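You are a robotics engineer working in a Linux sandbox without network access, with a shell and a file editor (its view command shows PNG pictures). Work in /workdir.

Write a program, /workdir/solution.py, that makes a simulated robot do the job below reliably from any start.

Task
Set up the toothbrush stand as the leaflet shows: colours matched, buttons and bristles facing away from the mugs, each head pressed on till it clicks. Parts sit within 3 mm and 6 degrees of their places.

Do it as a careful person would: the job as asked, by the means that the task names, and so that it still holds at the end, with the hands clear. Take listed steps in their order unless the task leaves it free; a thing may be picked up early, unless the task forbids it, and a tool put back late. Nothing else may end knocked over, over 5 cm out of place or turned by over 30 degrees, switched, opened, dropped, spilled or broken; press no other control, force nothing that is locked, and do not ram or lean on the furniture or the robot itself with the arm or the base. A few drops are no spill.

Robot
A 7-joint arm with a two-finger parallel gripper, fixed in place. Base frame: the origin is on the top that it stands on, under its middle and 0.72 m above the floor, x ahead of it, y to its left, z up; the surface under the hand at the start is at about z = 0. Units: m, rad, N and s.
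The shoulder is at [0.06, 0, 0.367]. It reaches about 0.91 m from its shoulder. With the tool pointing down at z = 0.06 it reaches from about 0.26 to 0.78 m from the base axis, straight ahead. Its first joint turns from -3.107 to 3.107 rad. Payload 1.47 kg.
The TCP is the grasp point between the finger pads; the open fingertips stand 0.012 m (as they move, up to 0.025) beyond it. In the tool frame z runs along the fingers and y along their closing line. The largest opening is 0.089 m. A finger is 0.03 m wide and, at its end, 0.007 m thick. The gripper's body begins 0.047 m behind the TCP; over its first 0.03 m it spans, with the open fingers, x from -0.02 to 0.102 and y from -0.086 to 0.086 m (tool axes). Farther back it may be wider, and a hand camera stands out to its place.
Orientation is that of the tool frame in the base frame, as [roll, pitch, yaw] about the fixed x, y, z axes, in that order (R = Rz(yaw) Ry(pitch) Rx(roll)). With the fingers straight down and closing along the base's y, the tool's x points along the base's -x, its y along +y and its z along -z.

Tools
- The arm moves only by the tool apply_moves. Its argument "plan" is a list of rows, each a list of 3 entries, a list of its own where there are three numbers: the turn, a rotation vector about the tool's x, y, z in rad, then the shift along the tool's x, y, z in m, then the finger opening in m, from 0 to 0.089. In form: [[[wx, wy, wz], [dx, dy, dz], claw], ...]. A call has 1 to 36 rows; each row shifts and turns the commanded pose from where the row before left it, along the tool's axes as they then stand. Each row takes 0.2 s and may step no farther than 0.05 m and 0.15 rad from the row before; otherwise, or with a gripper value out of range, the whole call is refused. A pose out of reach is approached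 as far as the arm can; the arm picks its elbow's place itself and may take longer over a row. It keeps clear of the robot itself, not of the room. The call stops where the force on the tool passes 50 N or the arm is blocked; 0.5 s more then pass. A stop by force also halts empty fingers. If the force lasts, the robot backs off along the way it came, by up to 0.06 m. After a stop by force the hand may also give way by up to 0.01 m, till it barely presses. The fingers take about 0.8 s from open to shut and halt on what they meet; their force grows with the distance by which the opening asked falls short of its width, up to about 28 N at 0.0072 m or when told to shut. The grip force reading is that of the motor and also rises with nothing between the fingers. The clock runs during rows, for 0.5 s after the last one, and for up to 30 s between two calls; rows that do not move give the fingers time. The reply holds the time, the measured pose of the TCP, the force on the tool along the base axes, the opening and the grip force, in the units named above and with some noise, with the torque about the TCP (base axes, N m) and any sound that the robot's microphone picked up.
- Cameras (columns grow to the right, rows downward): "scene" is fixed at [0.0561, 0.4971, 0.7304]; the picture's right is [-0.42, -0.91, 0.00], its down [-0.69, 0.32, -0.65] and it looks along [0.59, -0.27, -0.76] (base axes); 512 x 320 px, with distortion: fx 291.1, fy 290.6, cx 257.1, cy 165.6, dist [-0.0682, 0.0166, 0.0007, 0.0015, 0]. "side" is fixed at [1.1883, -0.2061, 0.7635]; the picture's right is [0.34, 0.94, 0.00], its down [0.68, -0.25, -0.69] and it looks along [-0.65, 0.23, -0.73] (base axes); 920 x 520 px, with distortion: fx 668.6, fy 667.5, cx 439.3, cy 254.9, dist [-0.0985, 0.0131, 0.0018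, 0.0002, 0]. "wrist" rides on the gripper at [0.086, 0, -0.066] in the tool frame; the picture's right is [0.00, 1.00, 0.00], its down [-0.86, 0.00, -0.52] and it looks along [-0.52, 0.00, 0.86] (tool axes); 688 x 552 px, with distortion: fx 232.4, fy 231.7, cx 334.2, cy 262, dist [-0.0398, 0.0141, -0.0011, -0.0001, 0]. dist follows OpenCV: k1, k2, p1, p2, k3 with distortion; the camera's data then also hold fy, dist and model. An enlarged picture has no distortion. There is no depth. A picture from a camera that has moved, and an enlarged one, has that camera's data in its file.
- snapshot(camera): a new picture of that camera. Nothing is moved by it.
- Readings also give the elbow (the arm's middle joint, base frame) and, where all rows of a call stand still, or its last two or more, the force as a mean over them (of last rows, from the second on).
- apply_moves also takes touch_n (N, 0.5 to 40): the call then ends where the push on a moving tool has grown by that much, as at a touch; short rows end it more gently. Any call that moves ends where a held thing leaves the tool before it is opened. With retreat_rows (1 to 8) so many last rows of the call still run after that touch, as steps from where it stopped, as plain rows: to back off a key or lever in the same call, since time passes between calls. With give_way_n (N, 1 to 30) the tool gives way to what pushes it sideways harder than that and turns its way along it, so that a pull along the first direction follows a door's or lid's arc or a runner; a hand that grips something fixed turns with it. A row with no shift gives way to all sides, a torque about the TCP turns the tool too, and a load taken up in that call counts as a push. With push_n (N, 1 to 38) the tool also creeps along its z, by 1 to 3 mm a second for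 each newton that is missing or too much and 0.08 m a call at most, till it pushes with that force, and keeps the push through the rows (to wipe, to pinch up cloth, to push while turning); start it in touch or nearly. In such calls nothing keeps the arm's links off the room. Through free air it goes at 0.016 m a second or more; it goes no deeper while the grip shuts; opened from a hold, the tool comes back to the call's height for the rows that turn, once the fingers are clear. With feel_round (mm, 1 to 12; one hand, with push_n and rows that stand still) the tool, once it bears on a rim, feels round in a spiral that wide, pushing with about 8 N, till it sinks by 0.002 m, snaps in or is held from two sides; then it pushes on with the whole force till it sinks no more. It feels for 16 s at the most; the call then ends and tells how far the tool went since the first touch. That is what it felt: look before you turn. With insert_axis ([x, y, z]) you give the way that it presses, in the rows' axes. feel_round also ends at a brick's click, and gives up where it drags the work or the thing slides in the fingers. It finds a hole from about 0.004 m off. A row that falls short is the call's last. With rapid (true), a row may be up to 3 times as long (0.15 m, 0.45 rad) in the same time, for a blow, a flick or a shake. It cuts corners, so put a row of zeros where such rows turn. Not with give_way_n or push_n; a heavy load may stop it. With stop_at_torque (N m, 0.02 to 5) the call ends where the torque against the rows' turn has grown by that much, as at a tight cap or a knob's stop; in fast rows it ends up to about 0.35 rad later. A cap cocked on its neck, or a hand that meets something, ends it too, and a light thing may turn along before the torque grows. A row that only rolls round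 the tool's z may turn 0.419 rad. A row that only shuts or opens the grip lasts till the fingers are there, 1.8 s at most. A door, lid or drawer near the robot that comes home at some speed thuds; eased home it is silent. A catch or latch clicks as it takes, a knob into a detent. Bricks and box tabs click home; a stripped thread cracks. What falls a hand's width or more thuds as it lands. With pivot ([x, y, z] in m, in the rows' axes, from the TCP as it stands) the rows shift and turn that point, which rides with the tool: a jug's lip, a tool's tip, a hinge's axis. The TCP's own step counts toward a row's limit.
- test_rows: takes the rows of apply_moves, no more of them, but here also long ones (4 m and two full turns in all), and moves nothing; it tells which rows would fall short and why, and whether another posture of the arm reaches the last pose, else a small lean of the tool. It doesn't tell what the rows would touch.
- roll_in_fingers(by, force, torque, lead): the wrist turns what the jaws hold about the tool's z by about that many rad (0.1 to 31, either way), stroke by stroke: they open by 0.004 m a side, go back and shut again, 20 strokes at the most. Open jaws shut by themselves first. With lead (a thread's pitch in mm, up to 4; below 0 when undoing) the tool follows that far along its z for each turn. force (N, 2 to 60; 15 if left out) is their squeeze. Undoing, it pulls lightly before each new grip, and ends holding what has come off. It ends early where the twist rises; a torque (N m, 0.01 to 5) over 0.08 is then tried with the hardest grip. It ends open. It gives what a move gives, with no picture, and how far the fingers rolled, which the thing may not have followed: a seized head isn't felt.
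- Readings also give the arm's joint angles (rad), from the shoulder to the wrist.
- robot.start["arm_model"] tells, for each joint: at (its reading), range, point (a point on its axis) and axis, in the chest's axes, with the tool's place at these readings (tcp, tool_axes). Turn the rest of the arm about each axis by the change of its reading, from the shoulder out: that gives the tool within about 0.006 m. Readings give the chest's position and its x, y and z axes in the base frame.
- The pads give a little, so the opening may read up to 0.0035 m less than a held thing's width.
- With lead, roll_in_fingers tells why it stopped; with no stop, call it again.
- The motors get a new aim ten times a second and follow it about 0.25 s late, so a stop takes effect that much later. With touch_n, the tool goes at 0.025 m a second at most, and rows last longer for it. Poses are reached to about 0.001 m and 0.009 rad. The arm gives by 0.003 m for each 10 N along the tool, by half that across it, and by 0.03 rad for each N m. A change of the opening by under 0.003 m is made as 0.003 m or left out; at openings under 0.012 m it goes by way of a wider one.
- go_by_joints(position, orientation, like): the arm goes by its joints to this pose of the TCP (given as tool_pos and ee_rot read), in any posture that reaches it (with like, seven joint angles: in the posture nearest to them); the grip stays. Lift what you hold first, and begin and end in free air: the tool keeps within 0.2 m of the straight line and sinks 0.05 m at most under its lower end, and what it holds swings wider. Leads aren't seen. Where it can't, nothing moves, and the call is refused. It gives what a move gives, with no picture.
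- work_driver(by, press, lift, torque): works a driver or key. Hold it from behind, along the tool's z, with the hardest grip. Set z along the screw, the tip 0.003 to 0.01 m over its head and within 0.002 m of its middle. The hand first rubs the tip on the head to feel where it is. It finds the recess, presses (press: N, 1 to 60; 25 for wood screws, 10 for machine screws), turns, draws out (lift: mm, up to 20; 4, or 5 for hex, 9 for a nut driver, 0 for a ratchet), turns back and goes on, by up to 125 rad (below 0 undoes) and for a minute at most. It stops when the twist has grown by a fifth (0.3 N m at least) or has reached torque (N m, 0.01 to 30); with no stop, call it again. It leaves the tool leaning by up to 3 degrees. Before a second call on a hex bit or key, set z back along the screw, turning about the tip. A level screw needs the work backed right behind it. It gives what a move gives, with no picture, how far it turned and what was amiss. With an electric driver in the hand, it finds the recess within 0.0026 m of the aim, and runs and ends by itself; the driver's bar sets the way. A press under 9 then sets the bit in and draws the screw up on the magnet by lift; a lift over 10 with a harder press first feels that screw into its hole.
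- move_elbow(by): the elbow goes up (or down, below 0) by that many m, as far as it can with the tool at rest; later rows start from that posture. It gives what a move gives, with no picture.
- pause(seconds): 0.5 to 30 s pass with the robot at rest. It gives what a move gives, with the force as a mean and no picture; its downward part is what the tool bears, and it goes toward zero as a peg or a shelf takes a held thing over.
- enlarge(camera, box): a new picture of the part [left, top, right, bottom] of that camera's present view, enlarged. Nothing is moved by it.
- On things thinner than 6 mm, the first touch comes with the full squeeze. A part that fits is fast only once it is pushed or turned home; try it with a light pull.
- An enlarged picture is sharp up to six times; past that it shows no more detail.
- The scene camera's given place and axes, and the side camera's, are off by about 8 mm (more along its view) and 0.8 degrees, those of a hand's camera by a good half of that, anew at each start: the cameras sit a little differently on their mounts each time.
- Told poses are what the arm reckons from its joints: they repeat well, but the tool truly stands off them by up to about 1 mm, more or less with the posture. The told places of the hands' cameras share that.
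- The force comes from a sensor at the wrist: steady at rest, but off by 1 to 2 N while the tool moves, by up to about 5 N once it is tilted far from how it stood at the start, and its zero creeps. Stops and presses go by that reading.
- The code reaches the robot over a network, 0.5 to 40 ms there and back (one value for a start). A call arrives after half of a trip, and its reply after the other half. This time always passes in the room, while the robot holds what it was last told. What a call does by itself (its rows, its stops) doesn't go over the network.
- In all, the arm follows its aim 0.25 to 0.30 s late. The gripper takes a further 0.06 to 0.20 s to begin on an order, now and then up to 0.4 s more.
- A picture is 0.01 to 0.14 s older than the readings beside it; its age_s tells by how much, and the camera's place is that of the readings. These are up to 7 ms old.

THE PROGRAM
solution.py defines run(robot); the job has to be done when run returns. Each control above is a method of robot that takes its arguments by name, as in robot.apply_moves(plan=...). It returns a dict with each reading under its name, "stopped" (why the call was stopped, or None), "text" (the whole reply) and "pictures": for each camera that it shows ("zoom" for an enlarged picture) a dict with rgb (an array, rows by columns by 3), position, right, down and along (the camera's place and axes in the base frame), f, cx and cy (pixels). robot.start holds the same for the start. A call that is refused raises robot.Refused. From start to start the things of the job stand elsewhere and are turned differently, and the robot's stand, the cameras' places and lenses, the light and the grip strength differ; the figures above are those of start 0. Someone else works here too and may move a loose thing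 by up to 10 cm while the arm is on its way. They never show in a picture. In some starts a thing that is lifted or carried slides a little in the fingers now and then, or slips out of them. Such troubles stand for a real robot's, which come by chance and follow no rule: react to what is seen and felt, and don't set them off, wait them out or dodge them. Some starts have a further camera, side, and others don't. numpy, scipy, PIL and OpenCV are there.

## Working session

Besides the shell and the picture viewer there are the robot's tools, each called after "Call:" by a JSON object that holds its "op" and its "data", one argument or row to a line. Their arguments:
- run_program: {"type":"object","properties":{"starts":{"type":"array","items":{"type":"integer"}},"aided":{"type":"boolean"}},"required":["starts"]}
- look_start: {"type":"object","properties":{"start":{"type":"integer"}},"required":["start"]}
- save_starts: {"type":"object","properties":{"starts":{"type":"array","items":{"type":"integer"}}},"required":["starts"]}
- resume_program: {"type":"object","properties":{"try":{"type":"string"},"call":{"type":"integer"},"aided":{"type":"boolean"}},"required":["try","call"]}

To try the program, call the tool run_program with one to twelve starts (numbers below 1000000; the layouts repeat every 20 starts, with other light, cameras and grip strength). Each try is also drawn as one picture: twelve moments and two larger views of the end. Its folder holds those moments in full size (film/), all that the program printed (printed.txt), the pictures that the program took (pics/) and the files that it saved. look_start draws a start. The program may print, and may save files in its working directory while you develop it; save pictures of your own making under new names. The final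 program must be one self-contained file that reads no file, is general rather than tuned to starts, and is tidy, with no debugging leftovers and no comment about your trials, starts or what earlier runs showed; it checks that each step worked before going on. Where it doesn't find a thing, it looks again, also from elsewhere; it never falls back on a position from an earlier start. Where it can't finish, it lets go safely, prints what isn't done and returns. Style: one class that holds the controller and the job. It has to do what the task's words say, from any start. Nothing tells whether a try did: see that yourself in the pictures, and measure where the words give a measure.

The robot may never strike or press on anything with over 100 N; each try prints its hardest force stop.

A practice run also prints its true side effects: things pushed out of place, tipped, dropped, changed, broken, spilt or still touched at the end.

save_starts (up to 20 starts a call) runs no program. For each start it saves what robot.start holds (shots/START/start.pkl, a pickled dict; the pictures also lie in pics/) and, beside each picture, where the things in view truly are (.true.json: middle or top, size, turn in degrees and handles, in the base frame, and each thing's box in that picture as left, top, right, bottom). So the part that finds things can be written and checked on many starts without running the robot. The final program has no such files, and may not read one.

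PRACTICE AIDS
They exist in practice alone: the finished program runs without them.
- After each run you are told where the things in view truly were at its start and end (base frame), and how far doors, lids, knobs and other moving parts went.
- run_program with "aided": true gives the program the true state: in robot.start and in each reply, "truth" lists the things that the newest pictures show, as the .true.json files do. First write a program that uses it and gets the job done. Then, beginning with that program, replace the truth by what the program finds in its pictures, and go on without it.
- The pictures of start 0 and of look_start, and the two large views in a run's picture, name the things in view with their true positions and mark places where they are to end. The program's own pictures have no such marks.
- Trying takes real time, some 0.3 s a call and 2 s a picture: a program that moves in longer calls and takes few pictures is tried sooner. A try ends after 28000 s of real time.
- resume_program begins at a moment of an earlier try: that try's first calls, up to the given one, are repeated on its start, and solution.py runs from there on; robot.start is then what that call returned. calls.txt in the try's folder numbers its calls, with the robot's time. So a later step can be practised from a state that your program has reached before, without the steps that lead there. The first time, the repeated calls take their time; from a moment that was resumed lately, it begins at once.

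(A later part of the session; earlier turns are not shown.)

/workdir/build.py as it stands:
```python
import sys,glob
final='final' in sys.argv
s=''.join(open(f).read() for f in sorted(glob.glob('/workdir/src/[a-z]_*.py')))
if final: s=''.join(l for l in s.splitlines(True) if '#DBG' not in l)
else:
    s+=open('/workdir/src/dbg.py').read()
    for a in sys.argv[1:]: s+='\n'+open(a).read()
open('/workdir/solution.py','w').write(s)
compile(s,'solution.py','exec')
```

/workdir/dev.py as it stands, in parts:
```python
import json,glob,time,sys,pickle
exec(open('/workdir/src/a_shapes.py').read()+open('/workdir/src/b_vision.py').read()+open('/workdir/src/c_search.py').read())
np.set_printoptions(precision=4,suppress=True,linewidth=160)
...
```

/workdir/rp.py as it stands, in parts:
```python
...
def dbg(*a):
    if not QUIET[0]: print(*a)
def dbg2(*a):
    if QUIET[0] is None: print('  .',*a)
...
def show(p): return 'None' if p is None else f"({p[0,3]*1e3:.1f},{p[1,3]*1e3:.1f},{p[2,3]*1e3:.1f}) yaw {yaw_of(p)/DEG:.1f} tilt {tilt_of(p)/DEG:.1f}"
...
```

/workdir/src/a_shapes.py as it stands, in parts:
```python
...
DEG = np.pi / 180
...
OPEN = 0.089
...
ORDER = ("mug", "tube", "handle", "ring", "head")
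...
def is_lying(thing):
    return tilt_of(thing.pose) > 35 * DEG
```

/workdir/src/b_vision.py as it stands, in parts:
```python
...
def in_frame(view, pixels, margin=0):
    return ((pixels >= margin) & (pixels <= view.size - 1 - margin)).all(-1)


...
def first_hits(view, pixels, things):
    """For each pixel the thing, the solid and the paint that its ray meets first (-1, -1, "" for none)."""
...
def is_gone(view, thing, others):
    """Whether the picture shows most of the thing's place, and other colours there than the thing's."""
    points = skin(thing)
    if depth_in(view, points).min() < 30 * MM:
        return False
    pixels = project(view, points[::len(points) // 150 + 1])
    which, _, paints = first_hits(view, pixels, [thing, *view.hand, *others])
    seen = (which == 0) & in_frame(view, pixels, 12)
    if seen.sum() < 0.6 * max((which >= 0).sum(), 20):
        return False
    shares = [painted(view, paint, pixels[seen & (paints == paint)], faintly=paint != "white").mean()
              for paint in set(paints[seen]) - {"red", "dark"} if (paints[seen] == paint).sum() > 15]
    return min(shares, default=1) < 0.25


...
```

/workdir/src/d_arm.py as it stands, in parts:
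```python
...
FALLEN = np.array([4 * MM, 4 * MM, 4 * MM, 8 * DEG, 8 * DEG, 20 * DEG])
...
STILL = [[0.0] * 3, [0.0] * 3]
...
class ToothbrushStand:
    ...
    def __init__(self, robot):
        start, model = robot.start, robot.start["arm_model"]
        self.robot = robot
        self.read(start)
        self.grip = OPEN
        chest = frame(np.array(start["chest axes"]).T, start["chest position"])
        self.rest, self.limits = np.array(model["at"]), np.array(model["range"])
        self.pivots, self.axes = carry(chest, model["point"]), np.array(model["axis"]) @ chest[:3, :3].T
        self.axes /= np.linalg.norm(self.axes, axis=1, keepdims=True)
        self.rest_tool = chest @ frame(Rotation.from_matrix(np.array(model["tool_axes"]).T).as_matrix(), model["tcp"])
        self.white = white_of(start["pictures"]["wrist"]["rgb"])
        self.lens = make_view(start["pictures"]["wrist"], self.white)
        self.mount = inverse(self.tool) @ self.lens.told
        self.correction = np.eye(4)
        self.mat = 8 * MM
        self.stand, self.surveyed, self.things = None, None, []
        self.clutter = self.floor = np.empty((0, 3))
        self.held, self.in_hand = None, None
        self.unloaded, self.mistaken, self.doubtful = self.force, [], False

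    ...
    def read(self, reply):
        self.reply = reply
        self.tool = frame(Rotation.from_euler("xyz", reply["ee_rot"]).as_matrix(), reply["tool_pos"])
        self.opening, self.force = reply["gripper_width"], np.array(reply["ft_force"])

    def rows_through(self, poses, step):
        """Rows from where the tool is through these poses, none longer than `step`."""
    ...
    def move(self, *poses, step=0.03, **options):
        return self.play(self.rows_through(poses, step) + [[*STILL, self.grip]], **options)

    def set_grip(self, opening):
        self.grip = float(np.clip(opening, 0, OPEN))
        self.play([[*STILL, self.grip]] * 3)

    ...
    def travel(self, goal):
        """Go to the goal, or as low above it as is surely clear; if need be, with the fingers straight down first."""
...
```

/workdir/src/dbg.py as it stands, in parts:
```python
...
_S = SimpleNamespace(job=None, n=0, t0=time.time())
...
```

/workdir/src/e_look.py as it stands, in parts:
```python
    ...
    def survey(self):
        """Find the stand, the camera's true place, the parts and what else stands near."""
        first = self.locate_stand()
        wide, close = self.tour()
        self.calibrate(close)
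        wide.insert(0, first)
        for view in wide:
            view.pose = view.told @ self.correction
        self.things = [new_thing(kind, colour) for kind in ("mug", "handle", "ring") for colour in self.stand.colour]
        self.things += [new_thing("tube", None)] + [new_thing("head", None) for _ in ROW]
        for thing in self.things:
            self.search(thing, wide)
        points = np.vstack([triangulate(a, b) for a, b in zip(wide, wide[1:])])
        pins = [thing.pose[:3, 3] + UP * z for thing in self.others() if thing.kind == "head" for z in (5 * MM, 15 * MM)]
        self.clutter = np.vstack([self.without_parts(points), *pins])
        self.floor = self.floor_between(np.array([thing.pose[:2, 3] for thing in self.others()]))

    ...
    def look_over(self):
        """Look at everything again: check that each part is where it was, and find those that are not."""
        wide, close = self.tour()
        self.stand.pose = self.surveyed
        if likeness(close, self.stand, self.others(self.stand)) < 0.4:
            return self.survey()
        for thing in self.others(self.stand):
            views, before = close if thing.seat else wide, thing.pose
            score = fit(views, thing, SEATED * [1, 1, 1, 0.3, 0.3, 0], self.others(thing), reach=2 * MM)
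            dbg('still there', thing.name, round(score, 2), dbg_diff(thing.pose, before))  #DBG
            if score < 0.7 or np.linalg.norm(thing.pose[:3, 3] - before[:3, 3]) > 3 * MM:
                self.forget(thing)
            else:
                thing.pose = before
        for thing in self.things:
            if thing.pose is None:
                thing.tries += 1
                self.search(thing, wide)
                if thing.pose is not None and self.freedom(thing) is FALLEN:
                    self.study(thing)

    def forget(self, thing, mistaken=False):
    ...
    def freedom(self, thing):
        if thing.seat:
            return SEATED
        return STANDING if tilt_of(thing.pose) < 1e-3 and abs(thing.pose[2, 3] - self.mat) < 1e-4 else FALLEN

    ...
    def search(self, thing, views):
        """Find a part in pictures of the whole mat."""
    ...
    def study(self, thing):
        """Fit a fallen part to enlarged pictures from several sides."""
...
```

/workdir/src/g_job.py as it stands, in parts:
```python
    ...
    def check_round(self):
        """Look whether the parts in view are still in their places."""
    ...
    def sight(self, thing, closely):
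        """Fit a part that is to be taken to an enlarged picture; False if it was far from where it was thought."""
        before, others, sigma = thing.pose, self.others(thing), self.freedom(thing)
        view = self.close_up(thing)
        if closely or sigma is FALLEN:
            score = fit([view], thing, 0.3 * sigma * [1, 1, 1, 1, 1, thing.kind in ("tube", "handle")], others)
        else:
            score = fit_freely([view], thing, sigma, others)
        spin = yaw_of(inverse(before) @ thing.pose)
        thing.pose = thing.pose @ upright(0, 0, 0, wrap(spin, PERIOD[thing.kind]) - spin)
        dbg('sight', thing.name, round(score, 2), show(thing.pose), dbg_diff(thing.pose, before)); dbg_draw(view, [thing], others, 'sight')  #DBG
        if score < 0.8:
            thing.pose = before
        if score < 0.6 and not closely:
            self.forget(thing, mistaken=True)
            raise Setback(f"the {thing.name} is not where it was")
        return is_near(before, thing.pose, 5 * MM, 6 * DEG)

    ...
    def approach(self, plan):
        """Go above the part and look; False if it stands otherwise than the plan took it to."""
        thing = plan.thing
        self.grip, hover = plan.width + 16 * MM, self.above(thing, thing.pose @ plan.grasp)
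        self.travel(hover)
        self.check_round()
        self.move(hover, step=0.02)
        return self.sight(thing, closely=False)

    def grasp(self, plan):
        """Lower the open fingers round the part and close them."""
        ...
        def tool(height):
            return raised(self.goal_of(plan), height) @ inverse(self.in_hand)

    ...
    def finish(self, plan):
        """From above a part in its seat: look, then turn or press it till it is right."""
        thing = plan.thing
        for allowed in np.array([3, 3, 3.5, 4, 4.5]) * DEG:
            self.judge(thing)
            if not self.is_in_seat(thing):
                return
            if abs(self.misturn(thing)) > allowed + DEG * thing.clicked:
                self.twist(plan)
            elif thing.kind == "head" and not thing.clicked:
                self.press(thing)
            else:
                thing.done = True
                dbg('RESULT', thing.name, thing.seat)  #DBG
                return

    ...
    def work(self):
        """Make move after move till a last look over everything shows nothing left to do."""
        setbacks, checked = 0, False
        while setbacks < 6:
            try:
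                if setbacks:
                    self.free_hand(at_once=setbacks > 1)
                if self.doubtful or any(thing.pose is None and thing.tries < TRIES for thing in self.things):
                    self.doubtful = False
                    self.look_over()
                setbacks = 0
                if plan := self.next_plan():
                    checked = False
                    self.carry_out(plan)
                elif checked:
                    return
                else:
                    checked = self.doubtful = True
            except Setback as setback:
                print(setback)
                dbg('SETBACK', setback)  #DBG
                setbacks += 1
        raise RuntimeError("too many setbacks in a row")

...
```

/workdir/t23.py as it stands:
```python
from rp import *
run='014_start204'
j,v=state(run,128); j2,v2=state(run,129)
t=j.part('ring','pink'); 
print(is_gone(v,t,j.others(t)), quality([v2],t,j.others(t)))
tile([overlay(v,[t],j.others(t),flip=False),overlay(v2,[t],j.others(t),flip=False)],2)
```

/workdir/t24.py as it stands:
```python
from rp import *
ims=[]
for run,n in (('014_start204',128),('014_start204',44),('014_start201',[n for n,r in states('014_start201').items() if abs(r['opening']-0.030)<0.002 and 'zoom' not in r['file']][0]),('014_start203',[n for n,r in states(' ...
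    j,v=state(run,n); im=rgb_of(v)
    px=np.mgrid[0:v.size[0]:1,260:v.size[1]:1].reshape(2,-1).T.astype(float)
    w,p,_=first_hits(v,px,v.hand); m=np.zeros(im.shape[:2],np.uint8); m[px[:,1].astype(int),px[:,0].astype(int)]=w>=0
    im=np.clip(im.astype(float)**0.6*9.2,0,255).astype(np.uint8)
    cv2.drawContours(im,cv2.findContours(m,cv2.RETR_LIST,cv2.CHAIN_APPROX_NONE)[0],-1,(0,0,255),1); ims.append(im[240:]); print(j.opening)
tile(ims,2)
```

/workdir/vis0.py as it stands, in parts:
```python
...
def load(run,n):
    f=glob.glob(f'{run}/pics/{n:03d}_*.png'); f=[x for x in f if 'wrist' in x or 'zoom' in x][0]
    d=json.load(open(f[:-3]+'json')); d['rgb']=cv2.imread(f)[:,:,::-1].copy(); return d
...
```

View /workdir/v/o.png

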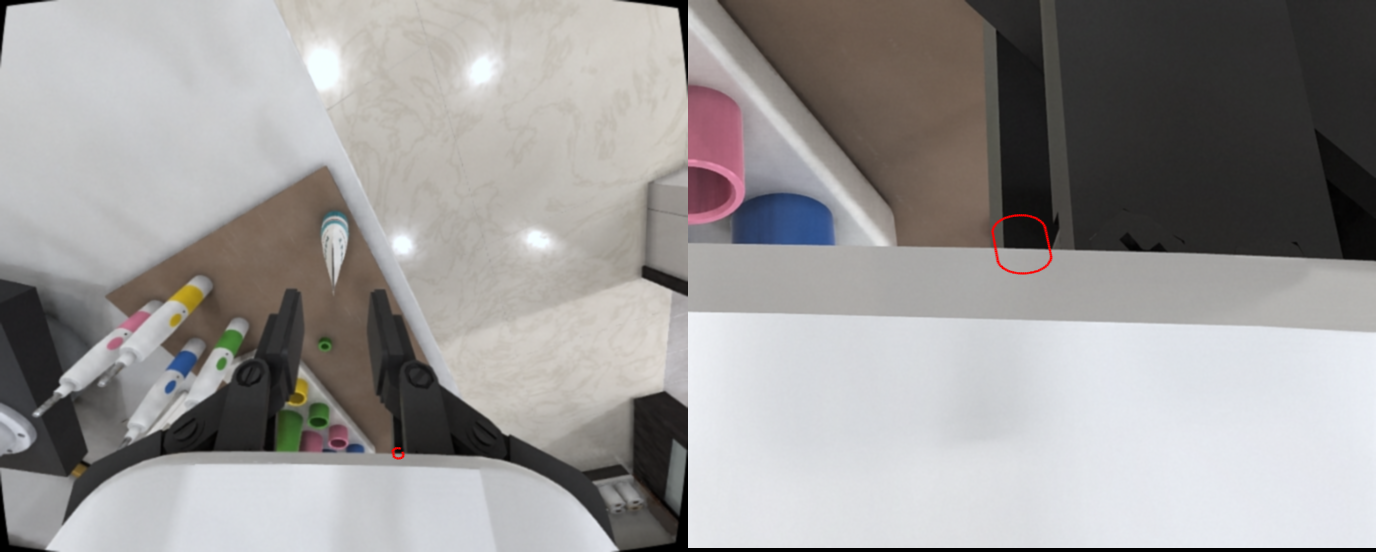

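```bash
cd /workdir && sed -i "s/('014_start204',44),/('014_start204',[n for n,r in states('014_start204').items() if abs(r['opening']-0.068)<0.003 and 'zoom' not in r['file']][0]),/" t24.py && python3 t24.py; cat > stats.py <<'E'
import sys,re,glob,collections,numpy as np
pre=sys.argv[1]
S=collections.defaultdict(list)
for d in sorted(glob.glob(f'runs/{pre}_start*')):
    try: L=open(d+'/log.txt').read().splitlines()
    except: continue
    heads=[]; cur=None; nsight=0; entries=0; kind=None; snap=[]; lastF=0
    for l in L:
        m=re.match(r'\[\d+\|c(\d+)\] (\S+) (.*)',l)
        if 'heard: snap' in l: snap.append(round(lastF))
        if not m: continue
        w,r=m[2],m[3]
        if w=='stroke': lastF=float(r.split(']')[0].split()[-1].strip('['))
        if w=='PLAN':
            if entries>1: S['retries '+kind].append(f'{d[-3:]}c{m[1]}:{entries}')
            kind=re.search('mug|tube|handle|ring|head',r)[0]; nsight=0; entries=0
            if kind=='head': heads.append([])
        if w=='entry': entries+=1
        if w=='sight':
            sc=float(re.search(r' (-?\d\.\d+) \(',r)[1]); S[f'sight{min(nsight,1)} {kind}'].append(sc); nsight+=1
        if w=='load':
            a,b=re.search(r' (-?\d\.\d+) (-?\d\.\d+) \(',r).groups(); S['load '+kind].append(float(b))
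            dd=np.array(eval(re.search(r'change d(\[.*?\])',r)[1]))
            if np.linalg.norm(dd)>3.5: S['slides'].append(f'{d[-3:]}c{m[1]} {kind} {dd.tolist()} {a} {b}')
        if w=='seat': S['seat '+kind].append(float(re.search(r' (-?\d\.\d+) \(',r)[1]))
        if w=='placed':
            S['placed '+kind].append(max(eval(re.search(r'\[.*?\]',r)[0])))
            if kind=='head':
                dd=eval(re.search(r' d(\[.*?\])',r)[1]); rr=eval(re.search(r' r(\[.*?\])',r)[1]); heads[-1].append(f"{rr[2]}{'*' if dd[2]<1.2 else ''}")
        if w=='still': S['still '+re.search('mug|tube|handle|ring|head',r)[0]].append(float(re.search(r' (-?\d\.\d+) d',r)[1]))
        if w in('elbow','detour'): S[w].append(f'{d[-3:]}c{m[1]}')
    print(d[-3:],' | '.join(' '.join(h) for h in heads),' snapF',snap)
for k,v in sorted(S.items()):
    if isinstance(v[0],float): print(k,len(v),np.sort(v)[:4].round(2).tolist(),'med',np.median(v).round(2))
    else: print(k,v)
E
python3 stats.py 014
```

```text
0.0347
0.068
0.0296
0.0884
201  | -4.3 -0.0 -0.9* | -2.3 -1.7* | -4.2 -0.2 0.6* | -4.0 0.3 0.3*  snapF [20, 18, 19, 25]
203 -0.6 -1.1* | 4.4 0.3 1.5* | 0.4 1.1* | -0.2 -2.0*  snapF [28, 15, 25, 14]
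204 1.0 -0.2* | -0.9 -1.7* | -0.6 -0.4*  snapF [24, 13, 21]
205 -0.8 -1.3* | -1.3 -1.7* | 0.8 0.8* | -1.0 0.5*  snapF [19, 19, 20, 27]
206  | 1.0 0.9* | 0.1 1.3* | -1.1 -0.7* | 0.6 0.5*  snapF [16, 14, 16, 18]
207 -0.9 -0.8* | -1.1 0.8* | 0.3 1.2* | 0.7 0.3*  snapF [20, 18, 20, 22]
208 -4.6 0.1 -0.8* | 6.1 0.6 2.7* | -1.7 -2.2* | -0.2 -0.4*  snapF [21, 16, 24, 13]
209 -0.9 -1.2* | 1.7 4.0* | 0.1 0.2* | 3.0 0.3 3.0*  snapF [24, 18, 20, 26]
210 -1.9 -3.0* | -3.3 0.3 -1.8* | 1.5 1.4* | 0.7 0.5*  snapF [22, 24, 27, 28]
212 -1.6 -1.9* | 0.8 1.6* | 0.1 1.0* | 0.1 -0.1*  snapF [14, 13, 27, 23]
218 -7.9 0.4 -0.3* | -0.9 -0.5* | -2.9 -4.5* -3.4* | 1.1 2.2*  snapF [12, 15, 28, 31]
elbow ['201c434', '204c202', '206c244', '207c212', '207c394', '207c473', '208c504']
load handle 134 [1.35, 1.41, 1.41, 1.51] med 1.62
load head 187 [0.84, 0.87, 0.87, 0.88] med 1.21
load mug 133 [1.23, 1.29, 1.32, 1.35] med 1.71
load ring 131 [1.42, 1.43, 1.43, 1.43] med 1.61
load tube 30 [1.21, 1.24, 1.24, 1.24] med 1.38
placed handle 44 [1.53, 1.55, 1.58, 1.6] med 1.71
placed head 96 [1.09, 1.1, 1.11, 1.14] med 1.53
placed mug 44 [1.46, 1.52, 1.53, 1.53] med 1.76
placed ring 43 [1.44, 1.44, 1.46, 1.46] med 1.69
placed tube 10 [1.16, 1.2, 1.21, 1.22] med 1.27
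retries handle ['212c155:2']
retries head ['201c422:3', '201c489:2', '205c352:2', '210c406:2', '212c352:2']
seat handle 45 [1.75, 1.77, 1.77, 1.78] med 1.82
seat head 49 [0.96, 1.07, 1.11, 1.11] med 1.46
seat mug 44 [1.24, 1.6, 1.63, 1.67] med 1.81
seat ring 43 [1.33, 1.36, 1.45, 1.46] med 1.62
seat tube 10 [1.67, 1.73, 1.73, 1.74] med 1.76
sight0 handle 44 [1.42, 1.47, 1.48, 1.51] med 1.63
sight0 head 45 [1.32, 1.38, 1.38, 1.39] med 1.58
sight0 mug 47 [0.0, 0.0, 1.24, 1.33] med 1.78
sight0 ring 44 [1.77, 1.79, 1.8, 1.81] med 1.85
sight0 tube 10 [1.44, 1.49, 1.53, 1.56] med 1.62
sight1 handle 44 [1.32, 1.33, 1.39, 1.42] med 1.54
sight1 head 55 [0.92, 0.92, 0.94, 0.96] med 1.4
sight1 mug 44 [1.11, 1.11, 1.19, 1.2] med 1.6
sight1 ring 44 [0.0, 1.46, 1.54, 1.56] med 1.68
sight1 tube 10 [1.21, 1.28, 1.34, 1.36] med 1.42
slides ['205c183 handle [0.6, -0.7, 3.6] 1.64 1.64', '208c179 handle [-0.3, 2.1, 21.1] 0.26 1.52', '212c209 handle [1.6, 0.3, 12.5] 0.53 1.35']
still handle 88 [1.49, 1.51, 1.52, 1.54] med 1.62
still head 88 [1.09, 1.15, 1.16, 1.16] med 1.42
still mug 86 [1.41, 1.51, 1.52, 1.54] med 1.73
still ring 79 [1.57, 1.59, 1.6, 1.63] med 1.83
still tube 22 [1.04, 1.08, 1.14, 1.14] med 1.4
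```

View /workdir/v/o.png

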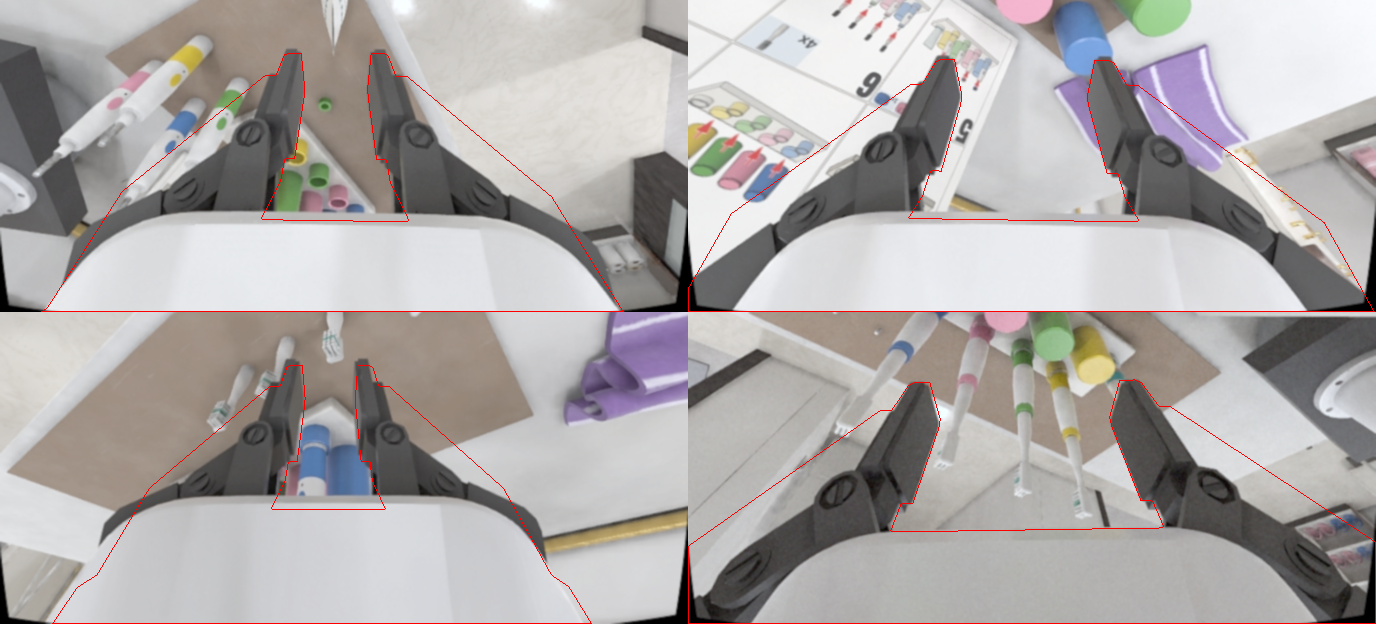

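```bash
cd /workdir && python3 - <<'E'
p='src/b_vision.py'; s=open(p).read()
s=s.replace("""    seen = (which == 0) & in_frame(view, pixels, 12)
""","""    seen = (which == 0) & in_frame(view, pixels, 12)
    for margin in ((-18, 18), (18, 18)):
        seen &= first_hits(view, pixels + margin, view.hand)[0] < 0
""")
open(p,'w').write(s)

p='src/d_arm.py'; s=open(p).read()
s=s.replace("self.unloaded, self.mistaken, self.doubtful = self.force, [], False","self.unloaded, self.mistaken = self.force, []\n        self.doubtful = self.just_looked = False")
open(p,'w').write(s)

p='src/g_job.py'; s=open(p).read()
s=s.replace("""        self.travel(hover)
        self.check_round()
        self.move(hover, step=0.02)
""","""        self.travel(hover)
        if not self.just_looked:
            self.check_round()
        self.just_looked = False
        self.move(hover, step=0.02)
""")
s=s.replace("        if score < 0.6 and not closely:\n","        if score < (0.25 if closely else 0.6):\n")
s=s.replace("""                    self.doubtful = False
                    self.look_over()
""","""                    self.look_over()
                    self.doubtful, self.just_looked = False, True
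""")
s=s.replace("""        for allowed in np.array([3, 3, 3.5, 4, 4.5]) * DEG:
""","""        for allowed in np.array([2.2, 2.5, 3, 3.5, 4]) * DEG:
""")
s=s.replace("> allowed + DEG * thing.clicked:","> (4.2 * DEG if thing.clicked else allowed):")
open(p,'w').write(s)
E
cat > x_drop.py <<'E'

# development only: let go of a part now and then while carrying it, to practise the recovery
KINDS = ORDER
class Dropper(ToothbrushStand):
    def __init__(self, robot):
        super().__init__(robot)
        self.rng = np.random.default_rng(int(abs(self.tool[0, 3] + self.lens.focal[0]) * 1e4))
        self.due = {k: int(self.rng.integers(1 if k == 'tube' else 4)) for k in KINDS}
    def read(self, reply):
        super().read(reply)
    def look(self, at=None):
        view = super().look(at)
        return view
    def follow(self, path):
        t = self.held
        if t and path is not None and t.kind in self.due and not is_lying(SimpleNamespace(pose=self.tool @ self.in_hand)):
            self.due[t.kind] -= 1
            if self.due[t.kind] < 0:
                del self.due[t.kind]
                rows = self.rows_through([path[0], *path], 0.035)
                k = int(self.rng.integers(max(1, len(rows) - 1)))
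                rows = rows[:k + 2]
                for r in rows[k:]: r[2] = min(OPEN, self.opening + 0.009)
                rows += [[*STILL, rows[-1][2]]] * 2
                for i in range(0, len(rows), 36): self.read(self.robot.apply_moves(plan=rows[i:i + 36]))
                dbg('DROP', t.name, show(self.tool @ self.in_hand))
                self.set_grip(0)
        super().follow(path)
    def look_over(self):
        super().look_over()
        r = self.robot.snapshot(camera='side' if 'side' in self.robot.start['pictures'] else 'scene'); _S.k += 1
        for t in r.get('truth') or []:
            dbg2('truth', {k: v for k, v in t.items() if k != 'box'})
def run(robot):
    Dropper(robot).run()
E
python3 build.py x_drop.py && python3 t23.py && python3 -c "
import json;d=json.load(open('shots/0/pics/000_side.true.json'));print(str(d)[:600])"
```

```text
False 0.0
{'time_s': 0.0, 'things': [{'name': 'blue tooth mug', 'centre': [0.651, -0.332, 0.044], 'size': [0.057, 0.056, 0.072], 'yaw': 136.0, 'tilt': 0, 'foot_top_z': [0.008, 0.08], 'box': [172, 345, 227, 411]}, {'name': 'blue toothbrush handle', 'centre': [0.279, 0.039, 0.084], 'size': [0.027, 0.027, 0.151], 'yaw': 140.0, 'tilt': 0, 'foot_top_z': [0.008, 0.159], 'box': [384, 90, 400, 167]}, {'name': 'blue marker ring', 'centre': [0.605, -0.025, 0.013], 'size': [0.02, 0.019, 0.01], 'yaw': 52.0, 'tilt': 0, 'foot_top_z': [0.008, 0.018], 'box': [410, 296, 423, 311]}, {'name': 'pink tooth mug', 'centre': [
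```

```bash
cd /workdir && python3 - <<'E'
p='src/e_look.py'; s=open(p).read()
s=s.replace("""                thing.tries += 1
                self.search(thing, wide)
                if thing.pose is not None and self.freedom(thing) is FALLEN:
                    self.study(thing)
""","""                self.search(thing, wide)
                if thing.pose is not None and self.freedom(thing) is FALLEN:
                    self.study(thing)
                thing.tries += 2 * (thing.pose is None)
""")
open(p,'w').write(s)
s=open('x_drop.py').read()
s=s.replace("dbg2('truth', {k: v for k, v in t.items() if k != 'box'})","if t['tilt'] > 5: dbg('truth', t['name'], t['centre'], t['yaw'], t['tilt'])")
s=s.replace("for t in r.get('truth') or []:","truth = r.get('truth') or []\n        for t in (truth.get('things', []) if isinstance(truth, dict) else truth):")
s=s.replace("if t['tilt'] > 5:","if t.get('tilt', 0) > 5:").replace("t['centre'], t['yaw'], t['tilt']","t.get('centre'), t.get('yaw'), t.get('tilt')")
open('x_drop.py','w').write(s)
E
python3 build.py x_drop.py
```

```text
(no output)
```

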